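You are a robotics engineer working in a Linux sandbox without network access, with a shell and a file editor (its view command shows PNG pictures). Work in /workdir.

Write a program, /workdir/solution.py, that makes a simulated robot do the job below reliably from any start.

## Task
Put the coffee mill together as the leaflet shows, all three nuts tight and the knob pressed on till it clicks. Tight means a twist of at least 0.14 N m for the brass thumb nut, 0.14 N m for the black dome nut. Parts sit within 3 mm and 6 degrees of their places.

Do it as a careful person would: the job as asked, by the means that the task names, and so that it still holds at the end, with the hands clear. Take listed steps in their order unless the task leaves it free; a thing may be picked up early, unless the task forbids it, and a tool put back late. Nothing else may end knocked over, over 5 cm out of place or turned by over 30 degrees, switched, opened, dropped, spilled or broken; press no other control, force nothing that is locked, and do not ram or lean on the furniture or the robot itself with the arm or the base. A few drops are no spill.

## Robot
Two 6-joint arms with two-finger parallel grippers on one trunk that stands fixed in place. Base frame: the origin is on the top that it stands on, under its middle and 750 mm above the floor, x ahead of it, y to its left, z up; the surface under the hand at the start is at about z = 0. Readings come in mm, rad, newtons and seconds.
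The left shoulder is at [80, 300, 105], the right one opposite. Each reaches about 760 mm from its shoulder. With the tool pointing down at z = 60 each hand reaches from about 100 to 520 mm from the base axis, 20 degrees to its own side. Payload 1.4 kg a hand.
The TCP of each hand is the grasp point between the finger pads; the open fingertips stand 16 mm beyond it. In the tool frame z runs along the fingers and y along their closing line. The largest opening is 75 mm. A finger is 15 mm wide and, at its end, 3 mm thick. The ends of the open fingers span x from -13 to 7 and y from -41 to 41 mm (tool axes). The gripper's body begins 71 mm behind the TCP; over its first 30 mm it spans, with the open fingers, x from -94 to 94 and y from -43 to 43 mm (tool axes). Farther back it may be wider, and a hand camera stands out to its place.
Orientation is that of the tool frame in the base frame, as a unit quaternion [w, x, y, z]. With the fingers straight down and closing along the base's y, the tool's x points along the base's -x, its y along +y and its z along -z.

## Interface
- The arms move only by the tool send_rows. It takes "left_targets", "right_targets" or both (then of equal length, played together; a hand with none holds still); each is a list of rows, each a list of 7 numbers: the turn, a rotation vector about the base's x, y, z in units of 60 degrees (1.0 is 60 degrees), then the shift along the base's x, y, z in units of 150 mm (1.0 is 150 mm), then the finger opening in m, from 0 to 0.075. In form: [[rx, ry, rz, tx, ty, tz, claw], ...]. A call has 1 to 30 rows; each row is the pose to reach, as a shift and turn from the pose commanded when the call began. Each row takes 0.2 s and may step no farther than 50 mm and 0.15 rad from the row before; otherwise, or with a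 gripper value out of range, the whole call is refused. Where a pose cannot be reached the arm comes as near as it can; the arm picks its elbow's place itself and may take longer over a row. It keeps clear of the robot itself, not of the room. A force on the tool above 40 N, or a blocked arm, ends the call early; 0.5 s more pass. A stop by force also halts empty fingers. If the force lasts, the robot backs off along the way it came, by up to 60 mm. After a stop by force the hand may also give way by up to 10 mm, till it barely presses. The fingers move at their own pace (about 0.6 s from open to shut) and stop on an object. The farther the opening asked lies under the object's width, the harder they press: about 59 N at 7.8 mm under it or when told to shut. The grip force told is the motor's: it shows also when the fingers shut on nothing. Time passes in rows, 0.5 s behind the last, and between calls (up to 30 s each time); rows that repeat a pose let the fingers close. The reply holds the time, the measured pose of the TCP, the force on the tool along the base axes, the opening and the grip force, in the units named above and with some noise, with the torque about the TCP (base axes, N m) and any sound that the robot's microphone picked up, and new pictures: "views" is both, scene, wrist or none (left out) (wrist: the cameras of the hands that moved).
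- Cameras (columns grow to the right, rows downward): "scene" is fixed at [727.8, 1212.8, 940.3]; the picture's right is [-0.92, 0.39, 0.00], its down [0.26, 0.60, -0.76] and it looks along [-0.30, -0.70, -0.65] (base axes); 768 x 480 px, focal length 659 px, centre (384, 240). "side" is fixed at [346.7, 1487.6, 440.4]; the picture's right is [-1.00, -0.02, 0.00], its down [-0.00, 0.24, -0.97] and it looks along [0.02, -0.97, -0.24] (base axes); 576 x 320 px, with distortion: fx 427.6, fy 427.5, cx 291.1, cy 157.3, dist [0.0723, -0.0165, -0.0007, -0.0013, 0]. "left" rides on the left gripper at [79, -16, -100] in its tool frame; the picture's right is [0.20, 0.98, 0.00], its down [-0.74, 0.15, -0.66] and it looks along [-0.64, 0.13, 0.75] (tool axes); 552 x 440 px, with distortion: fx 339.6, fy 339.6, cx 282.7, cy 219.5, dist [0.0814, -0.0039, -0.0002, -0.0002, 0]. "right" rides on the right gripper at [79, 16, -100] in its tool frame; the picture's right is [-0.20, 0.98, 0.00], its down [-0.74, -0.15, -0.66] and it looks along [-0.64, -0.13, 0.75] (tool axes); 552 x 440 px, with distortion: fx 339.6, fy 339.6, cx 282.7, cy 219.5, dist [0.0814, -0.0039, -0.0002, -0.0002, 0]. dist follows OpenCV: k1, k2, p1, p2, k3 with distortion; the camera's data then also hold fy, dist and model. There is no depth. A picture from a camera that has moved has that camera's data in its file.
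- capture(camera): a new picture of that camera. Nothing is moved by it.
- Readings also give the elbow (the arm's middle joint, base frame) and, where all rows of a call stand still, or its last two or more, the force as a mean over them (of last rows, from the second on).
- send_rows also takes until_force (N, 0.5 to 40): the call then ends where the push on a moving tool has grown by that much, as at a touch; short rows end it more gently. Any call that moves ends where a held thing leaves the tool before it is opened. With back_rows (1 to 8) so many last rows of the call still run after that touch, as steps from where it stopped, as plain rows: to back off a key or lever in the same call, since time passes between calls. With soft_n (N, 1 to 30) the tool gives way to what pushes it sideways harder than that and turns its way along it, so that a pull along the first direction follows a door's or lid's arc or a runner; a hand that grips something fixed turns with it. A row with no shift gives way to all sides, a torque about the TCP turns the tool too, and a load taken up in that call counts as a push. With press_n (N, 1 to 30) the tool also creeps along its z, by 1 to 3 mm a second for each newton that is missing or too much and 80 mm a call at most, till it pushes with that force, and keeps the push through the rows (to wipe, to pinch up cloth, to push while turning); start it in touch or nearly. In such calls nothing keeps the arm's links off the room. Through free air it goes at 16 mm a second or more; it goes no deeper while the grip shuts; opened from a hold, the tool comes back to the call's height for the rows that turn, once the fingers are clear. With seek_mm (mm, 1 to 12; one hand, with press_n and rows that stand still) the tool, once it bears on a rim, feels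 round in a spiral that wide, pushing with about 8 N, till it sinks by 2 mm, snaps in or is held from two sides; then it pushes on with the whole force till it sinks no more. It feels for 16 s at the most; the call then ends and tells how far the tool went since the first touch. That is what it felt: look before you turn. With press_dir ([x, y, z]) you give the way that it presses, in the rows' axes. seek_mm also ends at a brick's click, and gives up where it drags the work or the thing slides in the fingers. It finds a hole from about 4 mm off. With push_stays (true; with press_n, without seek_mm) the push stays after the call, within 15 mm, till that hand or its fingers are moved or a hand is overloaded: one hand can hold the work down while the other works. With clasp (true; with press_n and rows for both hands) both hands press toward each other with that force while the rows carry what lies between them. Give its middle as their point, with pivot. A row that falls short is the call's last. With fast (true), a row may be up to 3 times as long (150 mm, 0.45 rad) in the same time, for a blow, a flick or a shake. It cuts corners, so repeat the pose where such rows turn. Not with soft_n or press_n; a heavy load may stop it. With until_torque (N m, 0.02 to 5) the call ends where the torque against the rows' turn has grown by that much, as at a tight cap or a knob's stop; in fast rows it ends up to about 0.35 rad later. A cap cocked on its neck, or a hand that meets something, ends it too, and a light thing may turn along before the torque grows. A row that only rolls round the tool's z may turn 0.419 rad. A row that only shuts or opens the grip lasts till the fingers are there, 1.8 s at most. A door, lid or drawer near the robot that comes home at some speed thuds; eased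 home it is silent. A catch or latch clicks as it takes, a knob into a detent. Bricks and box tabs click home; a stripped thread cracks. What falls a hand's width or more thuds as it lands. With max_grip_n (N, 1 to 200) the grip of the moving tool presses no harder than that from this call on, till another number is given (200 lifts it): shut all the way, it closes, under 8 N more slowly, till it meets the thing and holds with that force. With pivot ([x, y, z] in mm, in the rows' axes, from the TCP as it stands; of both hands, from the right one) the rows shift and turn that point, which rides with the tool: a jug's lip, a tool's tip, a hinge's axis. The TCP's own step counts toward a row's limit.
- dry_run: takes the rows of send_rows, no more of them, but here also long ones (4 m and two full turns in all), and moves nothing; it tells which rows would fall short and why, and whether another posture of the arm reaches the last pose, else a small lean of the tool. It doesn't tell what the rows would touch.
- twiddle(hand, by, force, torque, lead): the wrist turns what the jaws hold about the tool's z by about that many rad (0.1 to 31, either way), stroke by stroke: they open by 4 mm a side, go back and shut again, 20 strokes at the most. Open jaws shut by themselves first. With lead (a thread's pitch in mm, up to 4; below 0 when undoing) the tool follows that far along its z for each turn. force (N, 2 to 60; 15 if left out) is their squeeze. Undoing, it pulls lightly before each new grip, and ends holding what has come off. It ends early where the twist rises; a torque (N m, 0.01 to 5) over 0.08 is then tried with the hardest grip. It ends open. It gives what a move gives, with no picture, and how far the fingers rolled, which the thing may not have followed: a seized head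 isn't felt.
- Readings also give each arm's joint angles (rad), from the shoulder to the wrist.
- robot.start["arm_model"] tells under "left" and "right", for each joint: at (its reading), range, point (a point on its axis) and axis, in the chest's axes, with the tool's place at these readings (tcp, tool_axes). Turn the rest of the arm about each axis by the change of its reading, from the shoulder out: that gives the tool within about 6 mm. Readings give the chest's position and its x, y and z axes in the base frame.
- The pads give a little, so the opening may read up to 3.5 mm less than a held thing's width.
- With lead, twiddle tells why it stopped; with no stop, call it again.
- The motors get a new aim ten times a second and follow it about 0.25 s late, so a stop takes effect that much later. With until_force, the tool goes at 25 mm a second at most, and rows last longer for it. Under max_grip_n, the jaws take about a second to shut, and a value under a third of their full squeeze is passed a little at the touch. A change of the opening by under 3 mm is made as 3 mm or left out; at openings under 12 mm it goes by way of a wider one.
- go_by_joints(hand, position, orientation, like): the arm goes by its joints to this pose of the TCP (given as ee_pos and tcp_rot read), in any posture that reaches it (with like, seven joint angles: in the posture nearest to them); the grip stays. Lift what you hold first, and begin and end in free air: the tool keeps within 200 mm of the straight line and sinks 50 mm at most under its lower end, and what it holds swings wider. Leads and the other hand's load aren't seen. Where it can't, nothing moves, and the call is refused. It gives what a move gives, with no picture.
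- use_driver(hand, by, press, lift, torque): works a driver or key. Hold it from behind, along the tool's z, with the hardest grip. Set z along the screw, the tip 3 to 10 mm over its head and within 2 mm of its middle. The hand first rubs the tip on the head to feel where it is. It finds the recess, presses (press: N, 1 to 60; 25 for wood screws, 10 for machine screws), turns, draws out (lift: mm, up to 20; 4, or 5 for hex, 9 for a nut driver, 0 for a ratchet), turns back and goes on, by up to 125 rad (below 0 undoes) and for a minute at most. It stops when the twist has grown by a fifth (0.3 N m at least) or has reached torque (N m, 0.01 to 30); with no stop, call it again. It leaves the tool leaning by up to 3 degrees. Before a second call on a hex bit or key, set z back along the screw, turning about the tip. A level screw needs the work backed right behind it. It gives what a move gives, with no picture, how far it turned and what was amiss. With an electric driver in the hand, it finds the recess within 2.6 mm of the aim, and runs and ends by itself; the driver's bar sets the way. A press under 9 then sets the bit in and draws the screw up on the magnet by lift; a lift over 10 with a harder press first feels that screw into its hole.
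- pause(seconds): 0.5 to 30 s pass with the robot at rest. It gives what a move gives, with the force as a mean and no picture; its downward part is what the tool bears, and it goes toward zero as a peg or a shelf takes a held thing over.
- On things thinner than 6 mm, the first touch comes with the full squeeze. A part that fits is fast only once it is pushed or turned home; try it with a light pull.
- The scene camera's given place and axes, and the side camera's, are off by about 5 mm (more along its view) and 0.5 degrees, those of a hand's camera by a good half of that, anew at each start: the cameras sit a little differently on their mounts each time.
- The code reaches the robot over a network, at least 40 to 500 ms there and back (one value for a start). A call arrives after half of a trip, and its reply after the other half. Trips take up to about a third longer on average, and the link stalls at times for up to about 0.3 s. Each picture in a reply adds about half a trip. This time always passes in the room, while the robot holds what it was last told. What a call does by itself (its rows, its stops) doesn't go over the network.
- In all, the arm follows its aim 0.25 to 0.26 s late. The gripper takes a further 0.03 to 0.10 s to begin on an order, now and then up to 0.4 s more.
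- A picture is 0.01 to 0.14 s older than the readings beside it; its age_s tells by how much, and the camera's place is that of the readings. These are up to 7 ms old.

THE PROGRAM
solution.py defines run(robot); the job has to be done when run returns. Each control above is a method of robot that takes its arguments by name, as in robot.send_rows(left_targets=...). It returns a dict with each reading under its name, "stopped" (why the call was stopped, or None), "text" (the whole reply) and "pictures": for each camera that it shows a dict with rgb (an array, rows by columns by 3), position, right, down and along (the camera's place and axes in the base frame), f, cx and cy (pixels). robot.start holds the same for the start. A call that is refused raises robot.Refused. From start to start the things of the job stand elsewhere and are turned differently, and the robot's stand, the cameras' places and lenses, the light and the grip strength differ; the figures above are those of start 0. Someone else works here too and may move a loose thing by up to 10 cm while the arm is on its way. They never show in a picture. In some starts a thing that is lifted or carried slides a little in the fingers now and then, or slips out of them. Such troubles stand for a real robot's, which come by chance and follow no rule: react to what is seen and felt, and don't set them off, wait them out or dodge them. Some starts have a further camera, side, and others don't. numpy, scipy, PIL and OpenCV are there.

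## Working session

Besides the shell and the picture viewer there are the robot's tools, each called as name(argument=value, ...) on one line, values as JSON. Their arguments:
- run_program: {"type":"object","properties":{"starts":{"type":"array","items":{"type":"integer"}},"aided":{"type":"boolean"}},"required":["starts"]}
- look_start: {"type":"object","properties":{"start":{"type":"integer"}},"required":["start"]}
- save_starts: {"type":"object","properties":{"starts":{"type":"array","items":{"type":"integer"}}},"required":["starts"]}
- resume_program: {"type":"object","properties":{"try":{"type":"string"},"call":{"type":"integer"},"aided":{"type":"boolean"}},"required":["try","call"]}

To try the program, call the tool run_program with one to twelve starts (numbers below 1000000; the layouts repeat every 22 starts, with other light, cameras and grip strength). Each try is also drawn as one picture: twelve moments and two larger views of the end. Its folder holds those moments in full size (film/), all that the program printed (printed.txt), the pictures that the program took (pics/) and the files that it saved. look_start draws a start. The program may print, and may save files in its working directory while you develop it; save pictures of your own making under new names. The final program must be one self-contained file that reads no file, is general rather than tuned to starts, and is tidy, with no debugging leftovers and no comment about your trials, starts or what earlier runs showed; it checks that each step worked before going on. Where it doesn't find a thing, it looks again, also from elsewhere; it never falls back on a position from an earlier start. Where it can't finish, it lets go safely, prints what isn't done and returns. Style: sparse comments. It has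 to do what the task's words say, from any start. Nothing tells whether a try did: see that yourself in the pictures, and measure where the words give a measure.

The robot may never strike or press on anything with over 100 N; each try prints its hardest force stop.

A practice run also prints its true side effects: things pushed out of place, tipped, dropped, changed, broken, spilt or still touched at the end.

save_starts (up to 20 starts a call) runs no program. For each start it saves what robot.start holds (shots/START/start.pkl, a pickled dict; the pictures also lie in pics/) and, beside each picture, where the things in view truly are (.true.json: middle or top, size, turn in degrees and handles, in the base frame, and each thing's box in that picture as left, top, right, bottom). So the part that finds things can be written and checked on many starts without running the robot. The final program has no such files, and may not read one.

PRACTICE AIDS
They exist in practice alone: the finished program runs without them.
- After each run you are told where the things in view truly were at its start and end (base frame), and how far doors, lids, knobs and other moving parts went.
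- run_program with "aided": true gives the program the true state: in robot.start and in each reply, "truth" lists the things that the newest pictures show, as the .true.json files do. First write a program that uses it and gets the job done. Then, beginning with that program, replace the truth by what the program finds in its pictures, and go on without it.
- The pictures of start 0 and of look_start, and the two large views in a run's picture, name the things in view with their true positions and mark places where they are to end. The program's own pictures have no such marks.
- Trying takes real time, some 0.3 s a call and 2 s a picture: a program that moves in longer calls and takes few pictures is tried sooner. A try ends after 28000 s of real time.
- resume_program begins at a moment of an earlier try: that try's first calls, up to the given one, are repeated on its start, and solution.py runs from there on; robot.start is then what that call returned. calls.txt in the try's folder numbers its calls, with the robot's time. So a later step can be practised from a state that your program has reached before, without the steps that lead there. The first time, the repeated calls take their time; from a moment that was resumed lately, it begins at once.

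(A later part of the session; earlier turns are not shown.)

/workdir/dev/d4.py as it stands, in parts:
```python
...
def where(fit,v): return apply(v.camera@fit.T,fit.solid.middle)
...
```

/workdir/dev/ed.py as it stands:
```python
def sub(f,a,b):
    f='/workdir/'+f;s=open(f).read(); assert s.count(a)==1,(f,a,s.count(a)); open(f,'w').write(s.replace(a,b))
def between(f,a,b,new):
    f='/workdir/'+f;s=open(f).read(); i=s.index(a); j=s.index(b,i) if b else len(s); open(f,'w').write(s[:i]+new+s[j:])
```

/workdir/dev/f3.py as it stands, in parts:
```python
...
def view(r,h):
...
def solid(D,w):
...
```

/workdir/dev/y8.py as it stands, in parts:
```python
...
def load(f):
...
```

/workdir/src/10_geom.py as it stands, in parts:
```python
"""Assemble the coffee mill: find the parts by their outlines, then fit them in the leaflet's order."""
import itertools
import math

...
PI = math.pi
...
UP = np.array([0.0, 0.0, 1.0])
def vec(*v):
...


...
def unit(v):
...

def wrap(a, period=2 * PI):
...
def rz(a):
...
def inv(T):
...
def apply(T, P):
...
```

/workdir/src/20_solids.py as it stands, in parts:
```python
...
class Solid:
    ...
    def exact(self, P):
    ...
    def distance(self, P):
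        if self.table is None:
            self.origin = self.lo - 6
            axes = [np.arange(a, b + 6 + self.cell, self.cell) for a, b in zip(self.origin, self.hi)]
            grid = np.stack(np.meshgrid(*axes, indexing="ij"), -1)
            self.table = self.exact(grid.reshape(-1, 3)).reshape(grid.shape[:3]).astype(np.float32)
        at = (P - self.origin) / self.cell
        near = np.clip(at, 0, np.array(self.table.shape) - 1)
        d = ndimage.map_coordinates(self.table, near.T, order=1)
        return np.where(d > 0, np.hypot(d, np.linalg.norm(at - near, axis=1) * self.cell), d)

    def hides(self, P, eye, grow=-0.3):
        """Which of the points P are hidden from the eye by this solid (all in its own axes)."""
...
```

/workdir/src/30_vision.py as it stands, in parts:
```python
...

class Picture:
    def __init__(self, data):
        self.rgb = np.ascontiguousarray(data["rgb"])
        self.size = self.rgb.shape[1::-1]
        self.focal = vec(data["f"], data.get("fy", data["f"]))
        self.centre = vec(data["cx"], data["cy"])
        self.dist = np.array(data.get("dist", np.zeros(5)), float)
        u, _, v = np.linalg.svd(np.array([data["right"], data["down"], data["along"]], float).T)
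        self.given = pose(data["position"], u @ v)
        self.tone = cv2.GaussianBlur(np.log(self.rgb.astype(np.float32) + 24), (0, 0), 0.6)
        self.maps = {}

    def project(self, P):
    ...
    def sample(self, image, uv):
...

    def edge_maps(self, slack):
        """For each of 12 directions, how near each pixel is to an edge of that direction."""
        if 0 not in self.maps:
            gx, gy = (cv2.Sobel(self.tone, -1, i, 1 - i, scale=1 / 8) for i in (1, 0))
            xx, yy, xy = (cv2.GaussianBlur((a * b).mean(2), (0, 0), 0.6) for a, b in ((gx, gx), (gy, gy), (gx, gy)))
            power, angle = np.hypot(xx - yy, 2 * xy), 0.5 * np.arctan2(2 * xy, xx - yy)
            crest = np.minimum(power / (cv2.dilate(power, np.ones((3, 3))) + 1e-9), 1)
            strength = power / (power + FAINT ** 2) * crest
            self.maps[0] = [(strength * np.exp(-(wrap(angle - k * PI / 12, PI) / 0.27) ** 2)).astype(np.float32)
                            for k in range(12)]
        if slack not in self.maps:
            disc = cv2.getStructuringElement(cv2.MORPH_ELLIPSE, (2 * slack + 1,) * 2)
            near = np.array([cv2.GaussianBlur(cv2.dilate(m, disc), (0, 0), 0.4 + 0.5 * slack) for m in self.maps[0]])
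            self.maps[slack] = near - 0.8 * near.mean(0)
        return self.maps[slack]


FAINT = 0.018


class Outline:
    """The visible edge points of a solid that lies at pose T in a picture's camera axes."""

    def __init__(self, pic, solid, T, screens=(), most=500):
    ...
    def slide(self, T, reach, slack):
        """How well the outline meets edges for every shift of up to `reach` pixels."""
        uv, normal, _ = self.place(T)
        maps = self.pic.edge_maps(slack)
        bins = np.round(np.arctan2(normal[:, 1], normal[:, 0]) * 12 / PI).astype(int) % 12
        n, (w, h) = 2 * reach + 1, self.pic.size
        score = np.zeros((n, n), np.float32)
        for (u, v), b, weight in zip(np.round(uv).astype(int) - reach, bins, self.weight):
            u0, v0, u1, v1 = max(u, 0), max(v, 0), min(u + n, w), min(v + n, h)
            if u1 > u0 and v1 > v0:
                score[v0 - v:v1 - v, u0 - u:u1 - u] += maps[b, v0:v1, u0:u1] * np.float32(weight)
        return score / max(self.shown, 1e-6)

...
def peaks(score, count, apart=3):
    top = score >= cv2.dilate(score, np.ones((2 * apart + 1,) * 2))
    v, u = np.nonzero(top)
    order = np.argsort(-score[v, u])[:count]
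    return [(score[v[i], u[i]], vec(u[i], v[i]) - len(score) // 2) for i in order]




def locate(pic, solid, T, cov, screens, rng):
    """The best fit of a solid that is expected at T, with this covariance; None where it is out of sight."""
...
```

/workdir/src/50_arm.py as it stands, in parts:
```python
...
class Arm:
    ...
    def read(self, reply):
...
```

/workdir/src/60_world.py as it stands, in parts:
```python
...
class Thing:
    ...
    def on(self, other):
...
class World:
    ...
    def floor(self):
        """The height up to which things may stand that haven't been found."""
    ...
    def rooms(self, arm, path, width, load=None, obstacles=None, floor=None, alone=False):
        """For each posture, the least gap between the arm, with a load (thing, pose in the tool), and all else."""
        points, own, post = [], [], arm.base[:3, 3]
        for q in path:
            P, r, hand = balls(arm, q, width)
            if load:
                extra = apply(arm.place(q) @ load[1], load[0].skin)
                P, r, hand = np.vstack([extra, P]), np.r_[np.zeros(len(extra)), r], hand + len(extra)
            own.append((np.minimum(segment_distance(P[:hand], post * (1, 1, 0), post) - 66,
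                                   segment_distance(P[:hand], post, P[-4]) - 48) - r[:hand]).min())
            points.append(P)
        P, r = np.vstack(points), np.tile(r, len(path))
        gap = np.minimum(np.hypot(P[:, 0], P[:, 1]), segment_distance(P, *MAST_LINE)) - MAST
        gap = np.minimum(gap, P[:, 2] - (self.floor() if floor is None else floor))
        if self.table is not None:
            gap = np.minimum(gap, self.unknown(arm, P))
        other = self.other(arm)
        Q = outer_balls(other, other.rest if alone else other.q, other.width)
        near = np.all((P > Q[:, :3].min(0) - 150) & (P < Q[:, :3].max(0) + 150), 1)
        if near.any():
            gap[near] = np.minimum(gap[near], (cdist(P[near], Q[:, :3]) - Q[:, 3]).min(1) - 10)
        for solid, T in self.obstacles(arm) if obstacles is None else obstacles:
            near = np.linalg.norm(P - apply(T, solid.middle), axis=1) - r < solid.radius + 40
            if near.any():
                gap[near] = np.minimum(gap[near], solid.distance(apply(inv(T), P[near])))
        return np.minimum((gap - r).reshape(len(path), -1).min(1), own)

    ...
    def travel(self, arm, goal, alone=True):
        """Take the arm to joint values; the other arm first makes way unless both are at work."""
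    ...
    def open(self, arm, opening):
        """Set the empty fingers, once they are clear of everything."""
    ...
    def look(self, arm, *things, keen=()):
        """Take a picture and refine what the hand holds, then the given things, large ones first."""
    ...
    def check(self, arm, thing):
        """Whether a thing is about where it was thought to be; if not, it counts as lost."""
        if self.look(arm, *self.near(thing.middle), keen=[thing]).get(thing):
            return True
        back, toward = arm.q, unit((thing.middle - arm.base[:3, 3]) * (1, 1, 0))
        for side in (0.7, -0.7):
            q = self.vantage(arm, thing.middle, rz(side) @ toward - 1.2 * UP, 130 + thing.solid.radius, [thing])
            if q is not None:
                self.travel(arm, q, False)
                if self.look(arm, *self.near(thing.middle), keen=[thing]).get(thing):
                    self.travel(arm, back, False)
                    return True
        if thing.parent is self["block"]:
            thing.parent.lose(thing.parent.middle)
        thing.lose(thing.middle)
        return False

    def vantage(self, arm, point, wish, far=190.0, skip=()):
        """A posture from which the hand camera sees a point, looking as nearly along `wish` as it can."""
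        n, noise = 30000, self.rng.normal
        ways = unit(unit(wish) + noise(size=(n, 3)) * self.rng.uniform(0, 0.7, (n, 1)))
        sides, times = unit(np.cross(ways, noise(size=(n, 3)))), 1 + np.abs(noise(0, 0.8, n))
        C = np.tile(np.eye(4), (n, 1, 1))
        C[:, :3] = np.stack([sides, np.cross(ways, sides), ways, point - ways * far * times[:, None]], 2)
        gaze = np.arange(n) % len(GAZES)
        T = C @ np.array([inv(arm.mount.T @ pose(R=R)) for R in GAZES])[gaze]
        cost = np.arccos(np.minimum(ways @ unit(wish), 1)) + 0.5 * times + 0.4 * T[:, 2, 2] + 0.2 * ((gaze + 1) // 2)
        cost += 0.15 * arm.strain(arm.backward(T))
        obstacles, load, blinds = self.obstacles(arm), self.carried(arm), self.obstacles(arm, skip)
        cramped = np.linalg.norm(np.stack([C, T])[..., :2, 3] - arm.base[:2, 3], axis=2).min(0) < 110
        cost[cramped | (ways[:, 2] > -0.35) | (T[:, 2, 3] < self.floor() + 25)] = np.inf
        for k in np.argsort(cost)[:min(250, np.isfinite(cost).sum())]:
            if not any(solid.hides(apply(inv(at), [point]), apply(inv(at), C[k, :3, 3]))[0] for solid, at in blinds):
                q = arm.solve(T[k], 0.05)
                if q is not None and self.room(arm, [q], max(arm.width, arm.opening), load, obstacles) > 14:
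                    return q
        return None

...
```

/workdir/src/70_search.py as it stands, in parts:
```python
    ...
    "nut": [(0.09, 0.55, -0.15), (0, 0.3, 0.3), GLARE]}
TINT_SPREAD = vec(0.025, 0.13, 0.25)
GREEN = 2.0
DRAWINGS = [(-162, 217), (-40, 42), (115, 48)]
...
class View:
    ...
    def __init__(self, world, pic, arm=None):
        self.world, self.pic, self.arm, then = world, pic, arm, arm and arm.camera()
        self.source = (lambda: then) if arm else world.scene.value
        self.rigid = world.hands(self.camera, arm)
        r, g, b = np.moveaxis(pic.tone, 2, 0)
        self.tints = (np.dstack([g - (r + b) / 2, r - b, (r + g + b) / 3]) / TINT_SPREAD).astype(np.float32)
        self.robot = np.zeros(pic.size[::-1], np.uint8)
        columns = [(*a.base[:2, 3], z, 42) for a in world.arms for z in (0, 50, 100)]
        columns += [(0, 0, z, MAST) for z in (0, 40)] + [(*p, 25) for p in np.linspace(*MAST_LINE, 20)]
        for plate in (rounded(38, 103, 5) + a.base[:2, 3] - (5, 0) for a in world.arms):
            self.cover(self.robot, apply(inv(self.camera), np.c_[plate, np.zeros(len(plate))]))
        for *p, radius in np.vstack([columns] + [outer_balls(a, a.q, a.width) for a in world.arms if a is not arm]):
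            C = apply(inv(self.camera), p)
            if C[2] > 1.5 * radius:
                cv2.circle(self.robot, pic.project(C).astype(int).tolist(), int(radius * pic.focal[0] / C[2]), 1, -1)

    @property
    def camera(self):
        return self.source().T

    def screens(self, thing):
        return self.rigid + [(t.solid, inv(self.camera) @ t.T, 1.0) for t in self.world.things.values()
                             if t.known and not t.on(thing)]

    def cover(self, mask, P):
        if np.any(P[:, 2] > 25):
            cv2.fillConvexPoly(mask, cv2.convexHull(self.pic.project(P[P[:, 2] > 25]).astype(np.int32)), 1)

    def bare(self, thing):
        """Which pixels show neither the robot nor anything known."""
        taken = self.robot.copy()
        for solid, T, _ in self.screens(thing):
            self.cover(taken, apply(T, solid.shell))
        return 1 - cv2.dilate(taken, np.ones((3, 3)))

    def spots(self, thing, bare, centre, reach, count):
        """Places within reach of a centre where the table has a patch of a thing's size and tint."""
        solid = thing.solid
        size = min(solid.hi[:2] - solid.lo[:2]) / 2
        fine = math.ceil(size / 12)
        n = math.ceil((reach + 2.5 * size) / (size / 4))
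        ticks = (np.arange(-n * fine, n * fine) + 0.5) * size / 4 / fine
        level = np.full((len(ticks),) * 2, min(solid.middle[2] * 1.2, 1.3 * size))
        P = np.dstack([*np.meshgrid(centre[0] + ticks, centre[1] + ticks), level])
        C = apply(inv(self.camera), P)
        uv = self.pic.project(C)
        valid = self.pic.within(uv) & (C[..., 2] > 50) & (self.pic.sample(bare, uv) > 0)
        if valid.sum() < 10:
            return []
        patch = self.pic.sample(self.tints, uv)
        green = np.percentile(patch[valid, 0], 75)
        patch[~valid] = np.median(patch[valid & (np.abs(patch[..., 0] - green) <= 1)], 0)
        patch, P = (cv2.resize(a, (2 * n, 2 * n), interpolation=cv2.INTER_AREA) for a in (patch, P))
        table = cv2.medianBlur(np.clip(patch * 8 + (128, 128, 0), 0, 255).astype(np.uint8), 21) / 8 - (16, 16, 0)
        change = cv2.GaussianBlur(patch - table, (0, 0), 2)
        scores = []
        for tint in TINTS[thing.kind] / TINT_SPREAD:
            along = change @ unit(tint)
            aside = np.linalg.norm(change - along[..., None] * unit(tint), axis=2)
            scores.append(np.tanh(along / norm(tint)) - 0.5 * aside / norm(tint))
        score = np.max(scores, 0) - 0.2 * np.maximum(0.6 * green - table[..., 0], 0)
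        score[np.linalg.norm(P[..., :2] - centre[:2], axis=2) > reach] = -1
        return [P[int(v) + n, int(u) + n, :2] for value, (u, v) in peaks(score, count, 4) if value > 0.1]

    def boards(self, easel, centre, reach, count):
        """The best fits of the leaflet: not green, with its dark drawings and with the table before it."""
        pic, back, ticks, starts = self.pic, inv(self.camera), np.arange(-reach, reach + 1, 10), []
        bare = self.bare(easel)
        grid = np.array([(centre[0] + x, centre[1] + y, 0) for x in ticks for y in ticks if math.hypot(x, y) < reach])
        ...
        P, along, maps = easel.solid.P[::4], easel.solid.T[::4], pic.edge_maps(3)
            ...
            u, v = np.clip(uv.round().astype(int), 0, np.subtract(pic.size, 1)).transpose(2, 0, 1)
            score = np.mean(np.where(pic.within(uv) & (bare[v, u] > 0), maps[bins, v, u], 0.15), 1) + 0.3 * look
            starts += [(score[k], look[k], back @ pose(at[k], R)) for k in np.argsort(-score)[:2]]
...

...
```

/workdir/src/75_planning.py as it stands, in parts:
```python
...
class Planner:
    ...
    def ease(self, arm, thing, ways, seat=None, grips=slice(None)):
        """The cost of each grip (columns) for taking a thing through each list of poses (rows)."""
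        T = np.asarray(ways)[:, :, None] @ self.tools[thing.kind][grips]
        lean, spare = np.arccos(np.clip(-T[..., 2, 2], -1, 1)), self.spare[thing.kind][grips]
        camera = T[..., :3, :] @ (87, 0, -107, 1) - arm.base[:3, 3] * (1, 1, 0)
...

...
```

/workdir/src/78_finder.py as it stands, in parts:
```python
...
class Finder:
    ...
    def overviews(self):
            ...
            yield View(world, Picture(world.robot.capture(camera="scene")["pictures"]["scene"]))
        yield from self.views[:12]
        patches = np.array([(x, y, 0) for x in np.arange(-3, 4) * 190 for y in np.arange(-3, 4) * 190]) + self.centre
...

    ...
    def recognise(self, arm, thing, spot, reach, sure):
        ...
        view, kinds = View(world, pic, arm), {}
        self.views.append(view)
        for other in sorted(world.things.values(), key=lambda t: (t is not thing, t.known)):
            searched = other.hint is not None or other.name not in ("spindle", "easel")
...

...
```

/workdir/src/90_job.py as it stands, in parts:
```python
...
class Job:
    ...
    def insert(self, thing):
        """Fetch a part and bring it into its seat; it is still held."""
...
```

```bash
cd /workdir && python - <<'E'
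import sys;sys.path.insert(0,'dev')
from ed import *
sub('src/10_geom.py','import itertools\n','import functools\nimport itertools\n')
f='src/30_vision.py'
sub(f,'''        self.tone = cv2.GaussianBlur(np.log(self.rgb.astype(np.float32) + 24), (0, 0), 0.6)
        self.maps = {}
''','''
    @property
    @functools.lru_cache(1)
    def tone(self):
        return cv2.GaussianBlur(np.log(self.rgb.astype(np.float32) + 24), (0, 0), 0.6)

    @property
    @functools.lru_cache(1)
    def tints(self):
        """How green, warm and bright each pixel is."""
        r, g, b = np.moveaxis(self.tone, 2, 0)
        return np.dstack([g - (r + b) / 2, r - b, (r + g + b) / 3]) / TINT_SPREAD.astype(np.float32)
''')
between(f,'    def edge_maps(self, slack):','FAINT = 0.018','''    @functools.lru_cache(1)
    def edges(self):
        """For each of 12 directions, how clearly each pixel is on an edge of that direction (0 to 127)."""
        gx, gy = (cv2.Sobel(self.tone, -1, i, 1 - i, scale=1 / 8) for i in (1, 0))
        xx, yy, xy = (cv2.GaussianBlur((a * b).mean(2), (0, 0), 0.6) for a, b in ((gx, gx), (gy, gy), (gx, gy)))
        power, angle = np.hypot(xx - yy, 2 * xy), 0.5 * np.arctan2(2 * xy, xx - yy)
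        crest = np.minimum(power / (cv2.dilate(power, np.ones((3, 3))) + 1e-9), 1)
        strength = 127 * power / (power + FAINT ** 2) * crest
        return [np.rint(strength * np.exp(-(wrap(angle - k * PI / 12, PI) / 0.27) ** 2)).astype(np.uint8)
                for k in range(12)]

    @functools.lru_cache(5)
    def edge_maps(self, slack):
        """For each direction, how much nearer a pixel is to an edge of that direction than to others."""
        disc = cv2.getStructuringElement(cv2.MORPH_ELLIPSE, (2 * slack + 1,) * 2)
        near = np.array([cv2.GaussianBlur(cv2.dilate(m, disc), (0, 0), 0.4 + 0.5 * slack) for m in self.edges()])
        return near.view(np.int8) - np.rint(0.8 * near.mean(0)).astype(np.int8)


''')
sub(f,'FAINT = 0.018\n\n\n','')
sub(f,'class Picture:\n','FAINT = 0.018\nTINT_SPREAD = vec(0.025, 0.13, 0.25)\n\n\nclass Picture:\n')
sub(f,'return score / max(self.shown, 1e-6)','return score / max(127 * self.shown, 1e-6)')
sub(f,'''for i in order]




def locate''','''for i in order]


def locate''')
f='src/70_search.py'
sub(f,'TINT_SPREAD = vec(0.025, 0.13, 0.25)\n','')
sub(f,'''        r, g, b = np.moveaxis(pic.tone, 2, 0)
        self.tints = (np.dstack([g - (r + b) / 2, r - b, (r + g + b) / 3]) / TINT_SPREAD).astype(np.float32)
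''','')
s=open(f).read().replace('self.pic.sample(self.tints','self.pic.sample(self.pic.tints').replace('self.tints','pic.tints');open(f,'w').write(s)
sub(f,'maps[bins, v, u], 0.15)','maps[bins, v, u] / 127, 0.15)')
f='src/20_solids.py'
between(f,'            grid = np.stack(np.meshgrid(*axes','        at = (P - self.origin)','''            slabs = (np.stack(np.meshgrid(xs, *axes[1:], indexing="ij"), -1) for xs in np.array_split(axes[0], 12))
            self.table = np.vstack([self.exact(s.reshape(-1, 3)).reshape(s.shape[:3]) for s in slabs], dtype=np.float32)
''')
f='src/75_planning.py'
sub(f,'''        T = np.asarray(ways)[:, :, None] @ self.tools[thing.kind][grips]
''','''        ways, tools = np.asarray(ways), self.tools[thing.kind][grips]
        if len(ways) > 1 and len(ways) * len(tools) > 20000:
            return np.vstack([self.ease(arm, thing, half, seat, grips) for half in np.array_split(ways, 2)])
        T = ways[:, :, None] @ tools
''')
E
grep -n "tints\|\.maps\|\.tone" src/*.py dev/g6.py | cut -c1-170; python -c "import numpy;print(numpy.__version__)"; cd dev; OMP_NUM_THREADS=1 python mem1.py | cut -c1-70 | awk 'NR%2==0'
cat > mem2.py <<'E'
import resource,sys,runpy
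sys.argv=['p1.py','8'];runpy.run_path('p1.py',run_name='__main__');print(resource.getrusage(0).ru_maxrss//1024)
E
OMP_NUM_THREADS=1 python mem2.py
```

```text
src/30_vision.py:24:    def tints(self):
src/30_vision.py:26:        r, g, b = np.moveaxis(self.tone, 2, 0)
src/30_vision.py:52:        gx, gy = (cv2.Sobel(self.tone, -1, i, 1 - i, scale=1 / 8) for i in (1, 0))
src/30_vision.py:110:        lines = [self.pic.sample(self.pic.tone, (uv + side * t)[:, None] + normal[:, None] * s[:, None])
src/70_search.py:66:        patch = self.pic.sample(self.pic.tints, uv)
src/70_search.py:87:        tints = np.where(bare[..., None] > 0, cv2.blur(pic.tints, (7, 7)), np.nan).astype(np.float32)
src/70_search.py:94:            green, _, light = np.where(pic.within(uv), np.moveaxis(pic.sample(tints, uv), 2, 0), np.nan)
src/70_search.py:132:        inside, around = pic.sample(pic.tints, uv[inside]), pic.sample(pic.tints, uv[around])
src/78_finder.py:182:                        light = pic.sample(pic.tone, pic.project(C)).mean(2)
2.3.5
import                 rss 96 peak 95  t 0.5
table body(103, 101, 71) rss 110 peak 118  t 1.2
table ring(66, 55, 35) rss 111 peak 118  t 0.0
table block(56, 56, 19) rss 116 peak 118  t 0.0
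table nut(43, 43, 35)  rss 118 peak 123  t 0.0
table wheel(52, 52, 23) rss 119 peak 123  t 0.0
table easel(74, 35, 47) rss 119 peak 123  t 0.0
table knob(42, 42, 53) rss 119 peak 123  t 0.0
table (94, 37, 92)     rss 124 peak 124  t 0.1
table (94, 134, 92)    rss 129 peak 140  t 0.6
boards                 rss 172 peak 172  t 1.0
sight body             rss 170 peak 200  t 2.8
sight drawer           rss 170 peak 215  t 1.8
sight hopper           rss 170 peak 218  t 2.2
sight lid              rss 173 peak 218  t 0.4
sight block            rss 180 peak 218  t 0.8
sight crank            rss 170 peak 218  t 1.5
sight ring             rss 178 peak 218  t 1.4
sight wheel            rss 179 peak 218  t 0.3
sight knob             rss 170 peak 247  t 1.2
sight dome             rss 170 peak 247  t 0.3
sight nut 1            rss 170 peak 247  t 0.3
sight nut 2            rss 170 peak 247  t 0.4
8 site 173/25/149>300/-45/135 t8 dr:l11 ri:l6 sp:r24 [l hopper>524/30/59] ho:l24 nu:l42 (l142) nu:l18 (l180) li:r24 wh:l36 cr:l18 do:l18 (l150) [l knob>296/-71/-104L] [r knob>420/-90/-165] kn:r29 t27
244
```

```bash
cd /workdir && grep -v "^   see.* s0" runs/030_start264/log.txt | cut -c1-220 | sed -n 14,200p
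```

```text
  follow_up (0, [], 38, 'real 1609')
  face ('yaw -42', (array([-8., -1., -1.]), -42.0, 0))
== CK survey call 46 t 297.7 real 1630
  choose_site (False, '397/-15/-41', '397/-15/-41')
  to_spot crank left w23 lean6 q[-0.61  0.42  1.75  0.83 -0.02  0.22] to 276/-77/105 tilt0
   truth crank [309.0, 99.0, 53.0] 172.0 0 [41.0, 66.0] est-true [-7.9 -0.5  0.3] yaw 172.0 tilt 0.4
  take (True, 'crank', 22.1, 'level 1.3/1.0', 'call', 59, 't', 324.3, None)
   truth crank [117.0, 69.0, 12.0] 105.0 0 [0.0, 24.0] est-true [-7.4 -0.4 -0.4] yaw 105.3 tilt 0.0
  put ('crank', array([-1.1, -0.2, -0. , -0. , -0. ,  0.3]), None)
== CK body call 67 t 340.3 real 1675
  to_seat drawer left w8 lean6 q[-0.06 -0.28  2.36  0.98 -0.13 -1.09]
   truth drawer [290.0, 323.0, 64.0] -68.0 1 [42.0, 86.0] est-true [-8.5 -0.1 -0.1] yaw -67.8 tilt 0.8
  take (True, 'drawer', 9.2, 'level 30.8/31.0', 'call', 79, 't', 363.1, None)
  sink 98.4 [-1.2  2.6 98.4 -0.1  0.1 -0.2] F[ 0.8 -0.5 -1. ]
  sink 38.0 [-1.2  4.4 38.4  0.   0.   0. ] F[-2.7  0.9 -1.1]
   truth drawer [434.0, 174.0, 31.0] -42.0 0 [10.0, 52.0] est-true [-7.5  0.5 -0.9] yaw -41.5 tilt 0.5
  seated (True, 'drawer', array([ 0.86, -1.54,  0.33]), 'tilt 0.5', None)
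== CK drawer call 109 t 424.8 real 1763
  to_seat ring left w42 lean18 q[-1.93 -0.46  2.53  0.81  0.16  0.78]
   see#114 ring FAILED 0.06 p1.00 [ 1.8  1.7  0.5  0.1  0.1 -1.5]
   see#114 ring FAILED 0.13 p1.00 [27.5 11.5 -2.  -0.6 -0.1 24. ]
   see#116 ring FAILED 0.11 p1.00 [ 4.3 -7.4  0.2  0.   0.1  0.9]
   see#116 ring FAILED 0.11 p1.00 [ 4.4 -7.4  0.3 -0.1  0.1  0.5]
   see#118 ring FAILED 0.03 p1.00 [ 1.1  0.1 -0.2 -0.1  0.1  1.2]
   see#118 ring FAILED 0.08 p1.00 [ 8.  25.8  0.4  0.6  0.5 25.3]
  lose ('LOST', 'ring', array([  8., 134.,  11.]))
   truth ring [74.0, 147.0, 11.0] 82.0 0 [0.0, 22.0] est-true [-66.3 -12.6  -0.2] yaw 83.7 tilt 0.0
  take (False, 'ring', 65.7, 'level 40.6/14.0', 'call', 118, 't', 451.2, None)
  note ('ring', 'worth 0.68', array([ 66., 146.,  11.]), 'yaw 82 tilt 0', (array([-8., -1., -0.]), 82.0, 0))
  to_seat ring left w42 lean12 q[-1.5  -0.48  2.54  0.85  0.06  0.59]
   truth ring [74.0, 147.0, 55.0] 82.0 0 [44.0, 66.0] est-true [-8.3 -0.4 -0.2] yaw 82.3 tilt 0.3
  take (True, 'ring', 40.5, 'level 14.6/14.0', 'call', 133, 't', 487.4, None)
  sink 9.5 [ 2.5 -0.8 13.8 -0.1 -0.  -0. ] F[ 2.6 -0.1  3.2]
  peck (14, True, array([-0.3,  0.2,  9.1, -0.1, -0.1, -0.1]))
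  sink 2.0 [ 0.2  0.3  1.6 -0.1 -0.2  0. ] F[-5.   1.6 -2.1]
   truth ring [451.0, 195.0, 73.0] 139.0 0 [62.0, 84.0] est-true [-7.8  0.8 -0.2] yaw 137.5 tilt 0.1
  seated (True, 'ring', array([-0.37, -0.01, -0.  ]), 'tilt 0.1', None)
== CK ring call 149 t 517.5 real 1861
  to_seat spindle left w10 lean18 q[-0.88 -0.48  2.35  0.96  0.12  0.55]
   truth spindle [186.0, 162.0, 105.0] -154.0 0 [48.0, 161.0] est-true [-7.5  0.5 -0.2] yaw 23.1 tilt 0.4
  take (True, 'spindle', 8.8, 'level 49.6/50.0', 'call', 162, 't', 543.5, None)
  sink 3.5 [0.  1.8 7.6 0.1 0.  0.1] F[ 0.6 -0.3  3.7]
  peck (8, True, array([0.7, 0.2, 4.5, 0.3, 0.1, 0.1]))
  sink -4.0 [ 0.9  0.9 -0.3  0.1 -0.  -0.2] F[0.7 0.7 3.4]
   truth spindle [451.0, 195.0, 111.0] -128.0 0 [54.0, 167.0] est-true [-7.6  0.9 -0.5] yaw 48.7 tilt 0.3
  seated (True, 'spindle', array([-0.43,  0.05,  0.04]), 'tilt 0.4', None)
== CK spindle call 176 t 569.3 real 1923
  to_seat hopper left w19 lean30 q[0.49 0.8  1.03 0.75 0.07 0.19]
   truth hopper [545.0, 559.0, 62.0] 10.0 1 [38.0, 87.0] est-true [-8.6  1.9  0.7] yaw 9.7 tilt 1.0
  take (True, 'hopper', 17.4, 'level 36.6/36.5', 'call', 190, 't', 598.6, None)
  lose ('LOST', 'body', array([444., 196.,  46.]))
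!! TROUBLE Stuck('the body is not where it was') call 193 work advance advance fit insert lower watch
   truth hopper [549.0, 561.0, 23.0] 14.0 0 [0.0, 46.0] est-true [-9.   2.1 -0.1] yaw 14.0 tilt 0.0
  put ('hopper', array([-0.3,  1. , -0. ,  0. , -0. ,  4.5]), None)
  inspect ('NOTHING', 'body', array([444., 196.,  46.]), (array([-8.,  0., -1.]), -42.0, 0), 204)
  inspect ('NOTHING', 'body', array([444., 196.,  46.]), (array([-8., -0., -1.]), -42.0, 0), 207)
  follow_up (0, ['body'], 207, 'real 1996')
  inspect ('NOTHING', 'body', array([443., 195.,  45.]), (array([-9., -1., -2.]), -42.0, 0), 210)
  follow_up (1, ['body'], 210, 'real 2021')
  inspect ('NOTHING', 'body', array([444., 196.,  46.]), (array([-8., -0., -1.]), -42.0, 0), 213)
  follow_up (2, ['body'], 213, 'real 2061')
!! TROUBLE Stuck('not found: body') call 215 work advance advance find_lost
  inspect ('NOTHING', 'body', array([444., 196.,  46.]), (array([-8.,  0., -1.]), -42.0, 0), 215)
  inspect ('NOTHING', 'body', array([443., 195.,  46.]), (array([-9., -1., -1.]), -42.0, 0), 218)
  follow_up (0, ['body'], 218, 'real 2110')
  inspect ('NOTHING', 'body', array([443., 196.,  45.]), (array([-9., -0., -2.]), -42.0, 0), 221)
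  follow_up (1, ['body'], 221, 'real 2133')
  inspect ('NOTHING', 'body', array([444., 196.,  46.]), (array([-8., -0., -1.]), -42.0, 0), 224)
  follow_up (2, ['body'], 224, 'real 2174')
!! TROUBLE Stuck('not found: body') call 226 work advance advance find_lost
  inspect ('NOTHING', 'body', array([444., 196.,  46.]), (array([-8.,  0., -1.]), -42.0, 0), 226)
  inspect ('NOTHING', 'body', array([443., 196.,  45.]), (array([-9., -0., -2.]), -42.0, 0), 229)
  follow_up (0, ['body'], 229, 'real 2220')
  inspect ('NOTHING', 'body', array([443., 196.,  45.]), (array([-9., -0., -2.]), -42.0, 0), 232)
  follow_up (1, ['body'], 232, 'real 2243')
  inspect ('NOTHING', 'body', array([444., 196.,  46.]), (array([-8., -0., -1.]), -42.0, 0), 235)
  follow_up (2, ['body'], 235, 'real 2282')
!! TROUBLE Stuck('not found: body') call 237 work advance advance find_lost
  inspect ('NOTHING', 'body', array([444., 196.,  46.]), (array([-8.,  0., -1.]), -42.0, 0), 237)
  inspect ('NOTHING', 'body', array([444., 196.,  46.]), (array([-8., -0., -1.]), -42.0, 0), 240)
  follow_up (0, ['body'], 240, 'real 2327')
  inspect ('NOTHING', 'body', array([443., 196.,  45.]), (array([-9., -0., -2.]), -42.0, 0), 243)
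  follow_up (1, ['body'], 243, 'real 2350')
  inspect ('NOTHING', 'body', array([444., 196.,  46.]), (array([-8., -0., -1.]), -42.0, 0), 246)
  follow_up (2, ['body'], 246, 'real 2387')
!! TROUBLE Stuck('not found: body') call 248 work advance advance find_lost
  inspect ('NOTHING', 'body', array([444., 196.,  46.]), (array([-8.,  0., -1.]), -42.0, 0), 248)
  inspect ('NOTHING', 'body', array([444., 196.,  46.]), (array([-8., -0., -1.]), -42.0, 0), 251)
  follow_up (0, ['body'], 251, 'real 2435')
  inspect ('NOTHING', 'body', array([443., 195.,  44.]), (array([-9., -1., -3.]), -42.0, 0), 254)
  follow_up (1, ['body'], 254, 'real 2459')
  inspect ('NOTHING', 'body', array([442., 195.,  46.]), (array([-10.,  -1.,  -1.]), -42.0, 0), 257)
  follow_up (2, ['body'], 257, 'real 2501')
!! TROUBLE Stuck('not found: body') call 259 work advance advance find_lost
crank error -146.4979605645424
```

```bash
cd /workdir && grep -n "see#1[89]\|see#20" runs/030_start264/log.txt | cut -c1-160; sed -n 186,206p runs/030_start264/calls.txt | tr '\n' ';'; ls runs/030_start264/o | tail -5; ls runs/030_start264/pics | tail -50 | grep png | tr '\n' ' '
```

```text
11:   see#18 drawer s0.69 p0.48 inn [ 0.2 -0.3 -0.8 -0.2 -0.3 -0. ] 
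13:   see#18 spindle s0.62 p1.00 inn [-0.1  0.2 -0.2 -0.  -0.2  0.8] 
165:   see#181 hopper s0.79 p0.60 inn [-1.2  1.7  1.7  0.3  0.   0.3] 
166:   see#183 hopper s0.75 p0.64 inn [ 0.1 -0.8  1.   0.1  0.  -0. ] 
167:   see#185 hopper s0.73 p0.65 inn [-0.  -1.3  0.  -0.1  0.2 -0.4] 
168:   see#190 hopper s0.72 p0.61 inn [-0.3 -0.1  0.4  0.2 -0.1  0.3] 
171:   see#192 hopper s0.69 p0.61 inn [-0.3 -0.2  0.1 -0.1  0.1  0.1] 
172:   see#193 hopper s0.69 p0.60 inn [-0.2 -0.2  0.1 -0.1  0.1  0.1] 
173:   see#193 nut 2 s0.89 p0.18 inn [-0.3 -0.2 -0.1 -0.   0.  -0.1] 
176:   see#196 hopper s0.74 p0.60 inn [-0.  -0.1  0.2  0.1 -0.1  0.4] 
177:   see#202 hopper s0.78 p0.59 inn [-0.2 -0.6  0.5  0.  -0.   4.6] 
186 591.4 s send_rows;187 592.8 s send_rows;188 594.9 s send_rows;189 598.6 s send_rows;190 599.2 s capture;191 605.7 s send_rows;192 606.3 s capture;193 607.6 s capture;194 611.6 s send_rows;195 615.8 s send_rows;196 616.3 s capture;197 619.7 s send_rows;198 621.6 s send_rows;199 623.0 s send_rows;200 625.1 s send_rows;201 628.4 s send_rows;202 628.9 s capture;203 633.8 s send_rows;204 638.4 s send_rows;205 640.9 s send_rows;206 642.3 s send_rows;0190.jpg
0192.jpg
0193.jpg
0196.jpg
0202.jpg
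203_left.png 204_left.png 210_left.png 212_left.png 214_left.png 219_left.png 221_left.png 222_left.png 226_left.png 232_left.png 237_scene.png 240_scene.png 243_scene.png 249_scene.png 252_scene.png 255_scene.png 260_scene.png 263_scene.png 266_scene.png 271_scene.png 274_scene.png 277_scene.png 282_scene.png 285_scene.png 288_scene.png 
```

View /workdir/runs/030_start264/o/0193.jpg

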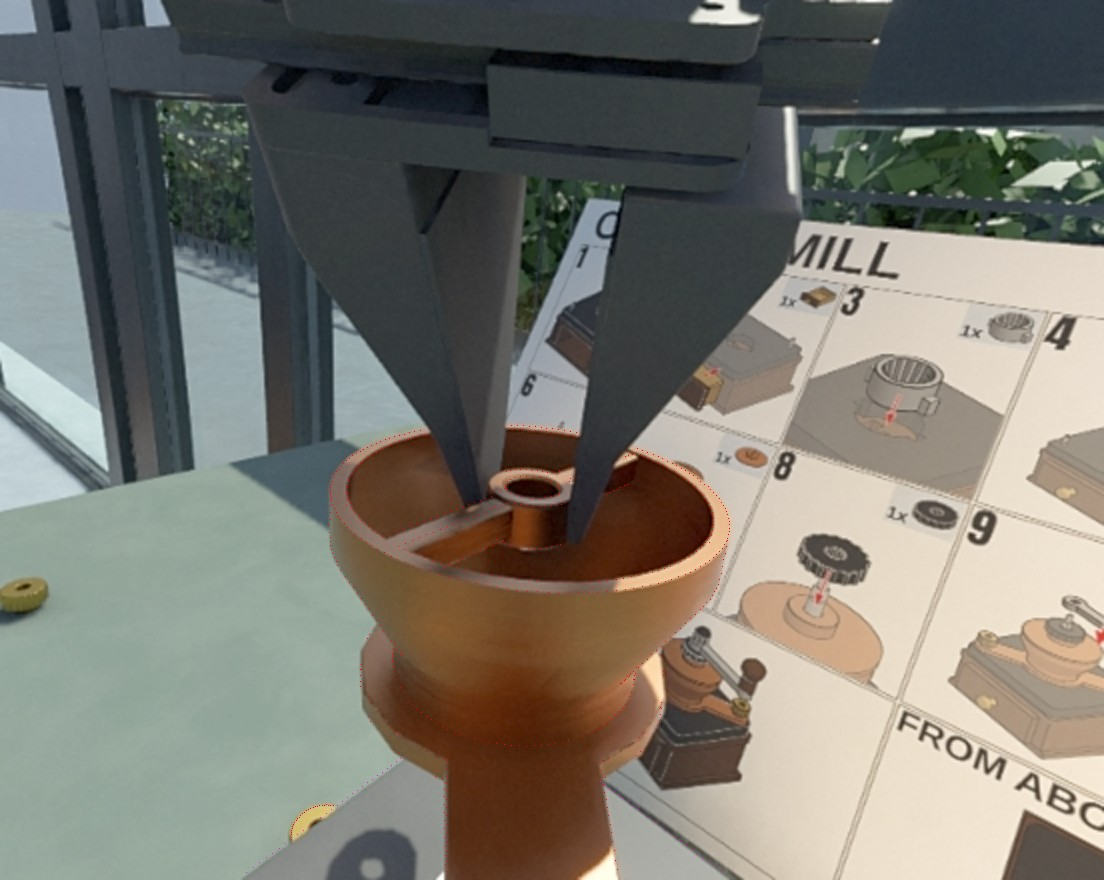

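```bash
cd /workdir/dev && python - <<'E'
import pickle,numpy as np
np.set_printoptions(precision=2,suppress=True)
A=pickle.load(open('/workdir/runs/030_start264/arm.pkl','rb'))
for a in A:
    if 186<=a[0]<=196: print(a[0],a[1],a[2],a[5],a[6],a[7])
E
```

```text
186 left [0.5  0.79 1.04 0.75 0.07 0.19] [0.5  0.79 1.03 0.75 0.07 0.19] True None
187 left [0.5  0.79 1.03 0.75 0.07 0.19] [0.5  0.79 1.03 0.75 0.07 0.19] True None
188 left [0.5  0.79 1.03 0.75 0.07 0.19] [0.49 0.79 1.03 0.75 0.07 0.19] True None
189 left [0.49 0.79 1.03 0.75 0.07 0.19] [0.5  0.81 0.83 0.95 0.07 0.19] True hopper
191 left [0.5  0.81 0.83 0.95 0.07 0.19] [-0.26  0.21  1.23  1.16 -0.01  0.07] True hopper
194 left [-0.26  0.21  1.23  1.16 -0.01  0.07] [-0.26  0.28  1.02  1.32 -0.01  0.07] True hopper
195 left [-0.26  0.28  1.02  1.32 -0.01  0.07] [0.5  0.83 0.81 0.96 0.06 0.18] True hopper
```

```bash
cd /workdir && python - <<'E'
import sys;sys.path.insert(0,'dev')
from ed import *
f='src/60_world.py'
between(f,"        back, toward = arm.q, unit((thing.middle","        if thing.parent is self[\"block\"]:",'''        back, toward = arm.q, unit((thing.middle - arm.base[:3, 3]) * (1, 1, 0))
        riders = [t for t in self.things.values() if t.on(thing)]
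        views = [self.vantage(arm, thing.middle, rz(side) @ toward - 1.2 * UP, 130 + thing.solid.radius, riders)
                 for side in (0.7, -0.7)]
        if thing.done and all(q is None for q in views):
            return True
        for q in views:
            if q is not None:
                self.travel(arm, q, False)
                if self.look(arm, *self.near(thing.middle), keen=[thing]).get(thing):
                    self.travel(arm, back, False)
                    return True
''')
sub(f,'''            if not any(solid.hides(apply(inv(at), [point]), apply(inv(at), C[k, :3, 3]))[0] for solid, at in blinds):
''','''            before = blinds + ([(load[0].solid, T[k] @ load[1])] if load else [])
            if not any(solid.hides(apply(inv(at), [point]), apply(inv(at), C[k, :3, 3]))[0] for solid, at in before):
''')
sub(f,'''        gap = np.minimum(gap, P[:, 2] - (self.floor() if floor is None else floor))
''','''        floor, upper_arm = self.floor() if floor is None else floor, np.hypot(*(P - post).T[:2]) < 110
        gap = np.minimum(gap, P[:, 2] - np.where(upper_arm, min(floor, 120), floor))
''')
sub('src/70_search.py','math.ceil(size / 12)','math.ceil(size / 15)')
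sub('src/78_finder.py','        self.views.append(view)\n','        self.views += [view] * (len(self.views) < 12)\n')
sub('src/78_finder.py','yield from self.views[:12]','yield from self.views[:]')
E
cat dev/g6.sh; bash dev/g6.sh 2>&1 | tail -12
```

```text
cd /workdir/dev; export OMP_NUM_THREADS=1
python g6.py 029_start241 029_start245 & python g6.py 029_start250 029_start256; wait; python g7.py
block   0.58 0.59 0.67 0.78 0.79 0.79 0.86 0.94
body    0.53 0.54 0.54y-89 0.55 0.59 0.63 0.64 0.67 0.68 0.69 0.73 0.74 0.76 0.77
crank   0.49 0.52 0.56 0.62 0.64 0.79
dome    0.44 0.54 0.61 0.66 0.68 0.69 0.71 0.71 0.79 0.81 0.81 0.86 0.88
drawer  0.65 0.65 0.71 0.74 0.75 0.76 0.77 0.78 0.78 0.80
hopper  0.53 0.55 0.62 0.62 0.67 0.74 0.80
knob    0.59 0.65 0.66 0.71 0.74
lid     0.58 0.65 0.65 0.73 0.76 0.84
nut     0.52 0.59 0.63 0.63 0.67 0.68 0.68 0.68 0.69 0.78 0.79 0.83
ring    0.56 0.58 0.61 0.69y19 0.71 0.72y19 0.72 0.74 0.83
wheel   0.55 0.56 0.60 0.65 0.78
95 ok 91 wrong 3 time 3.910609315571032
```

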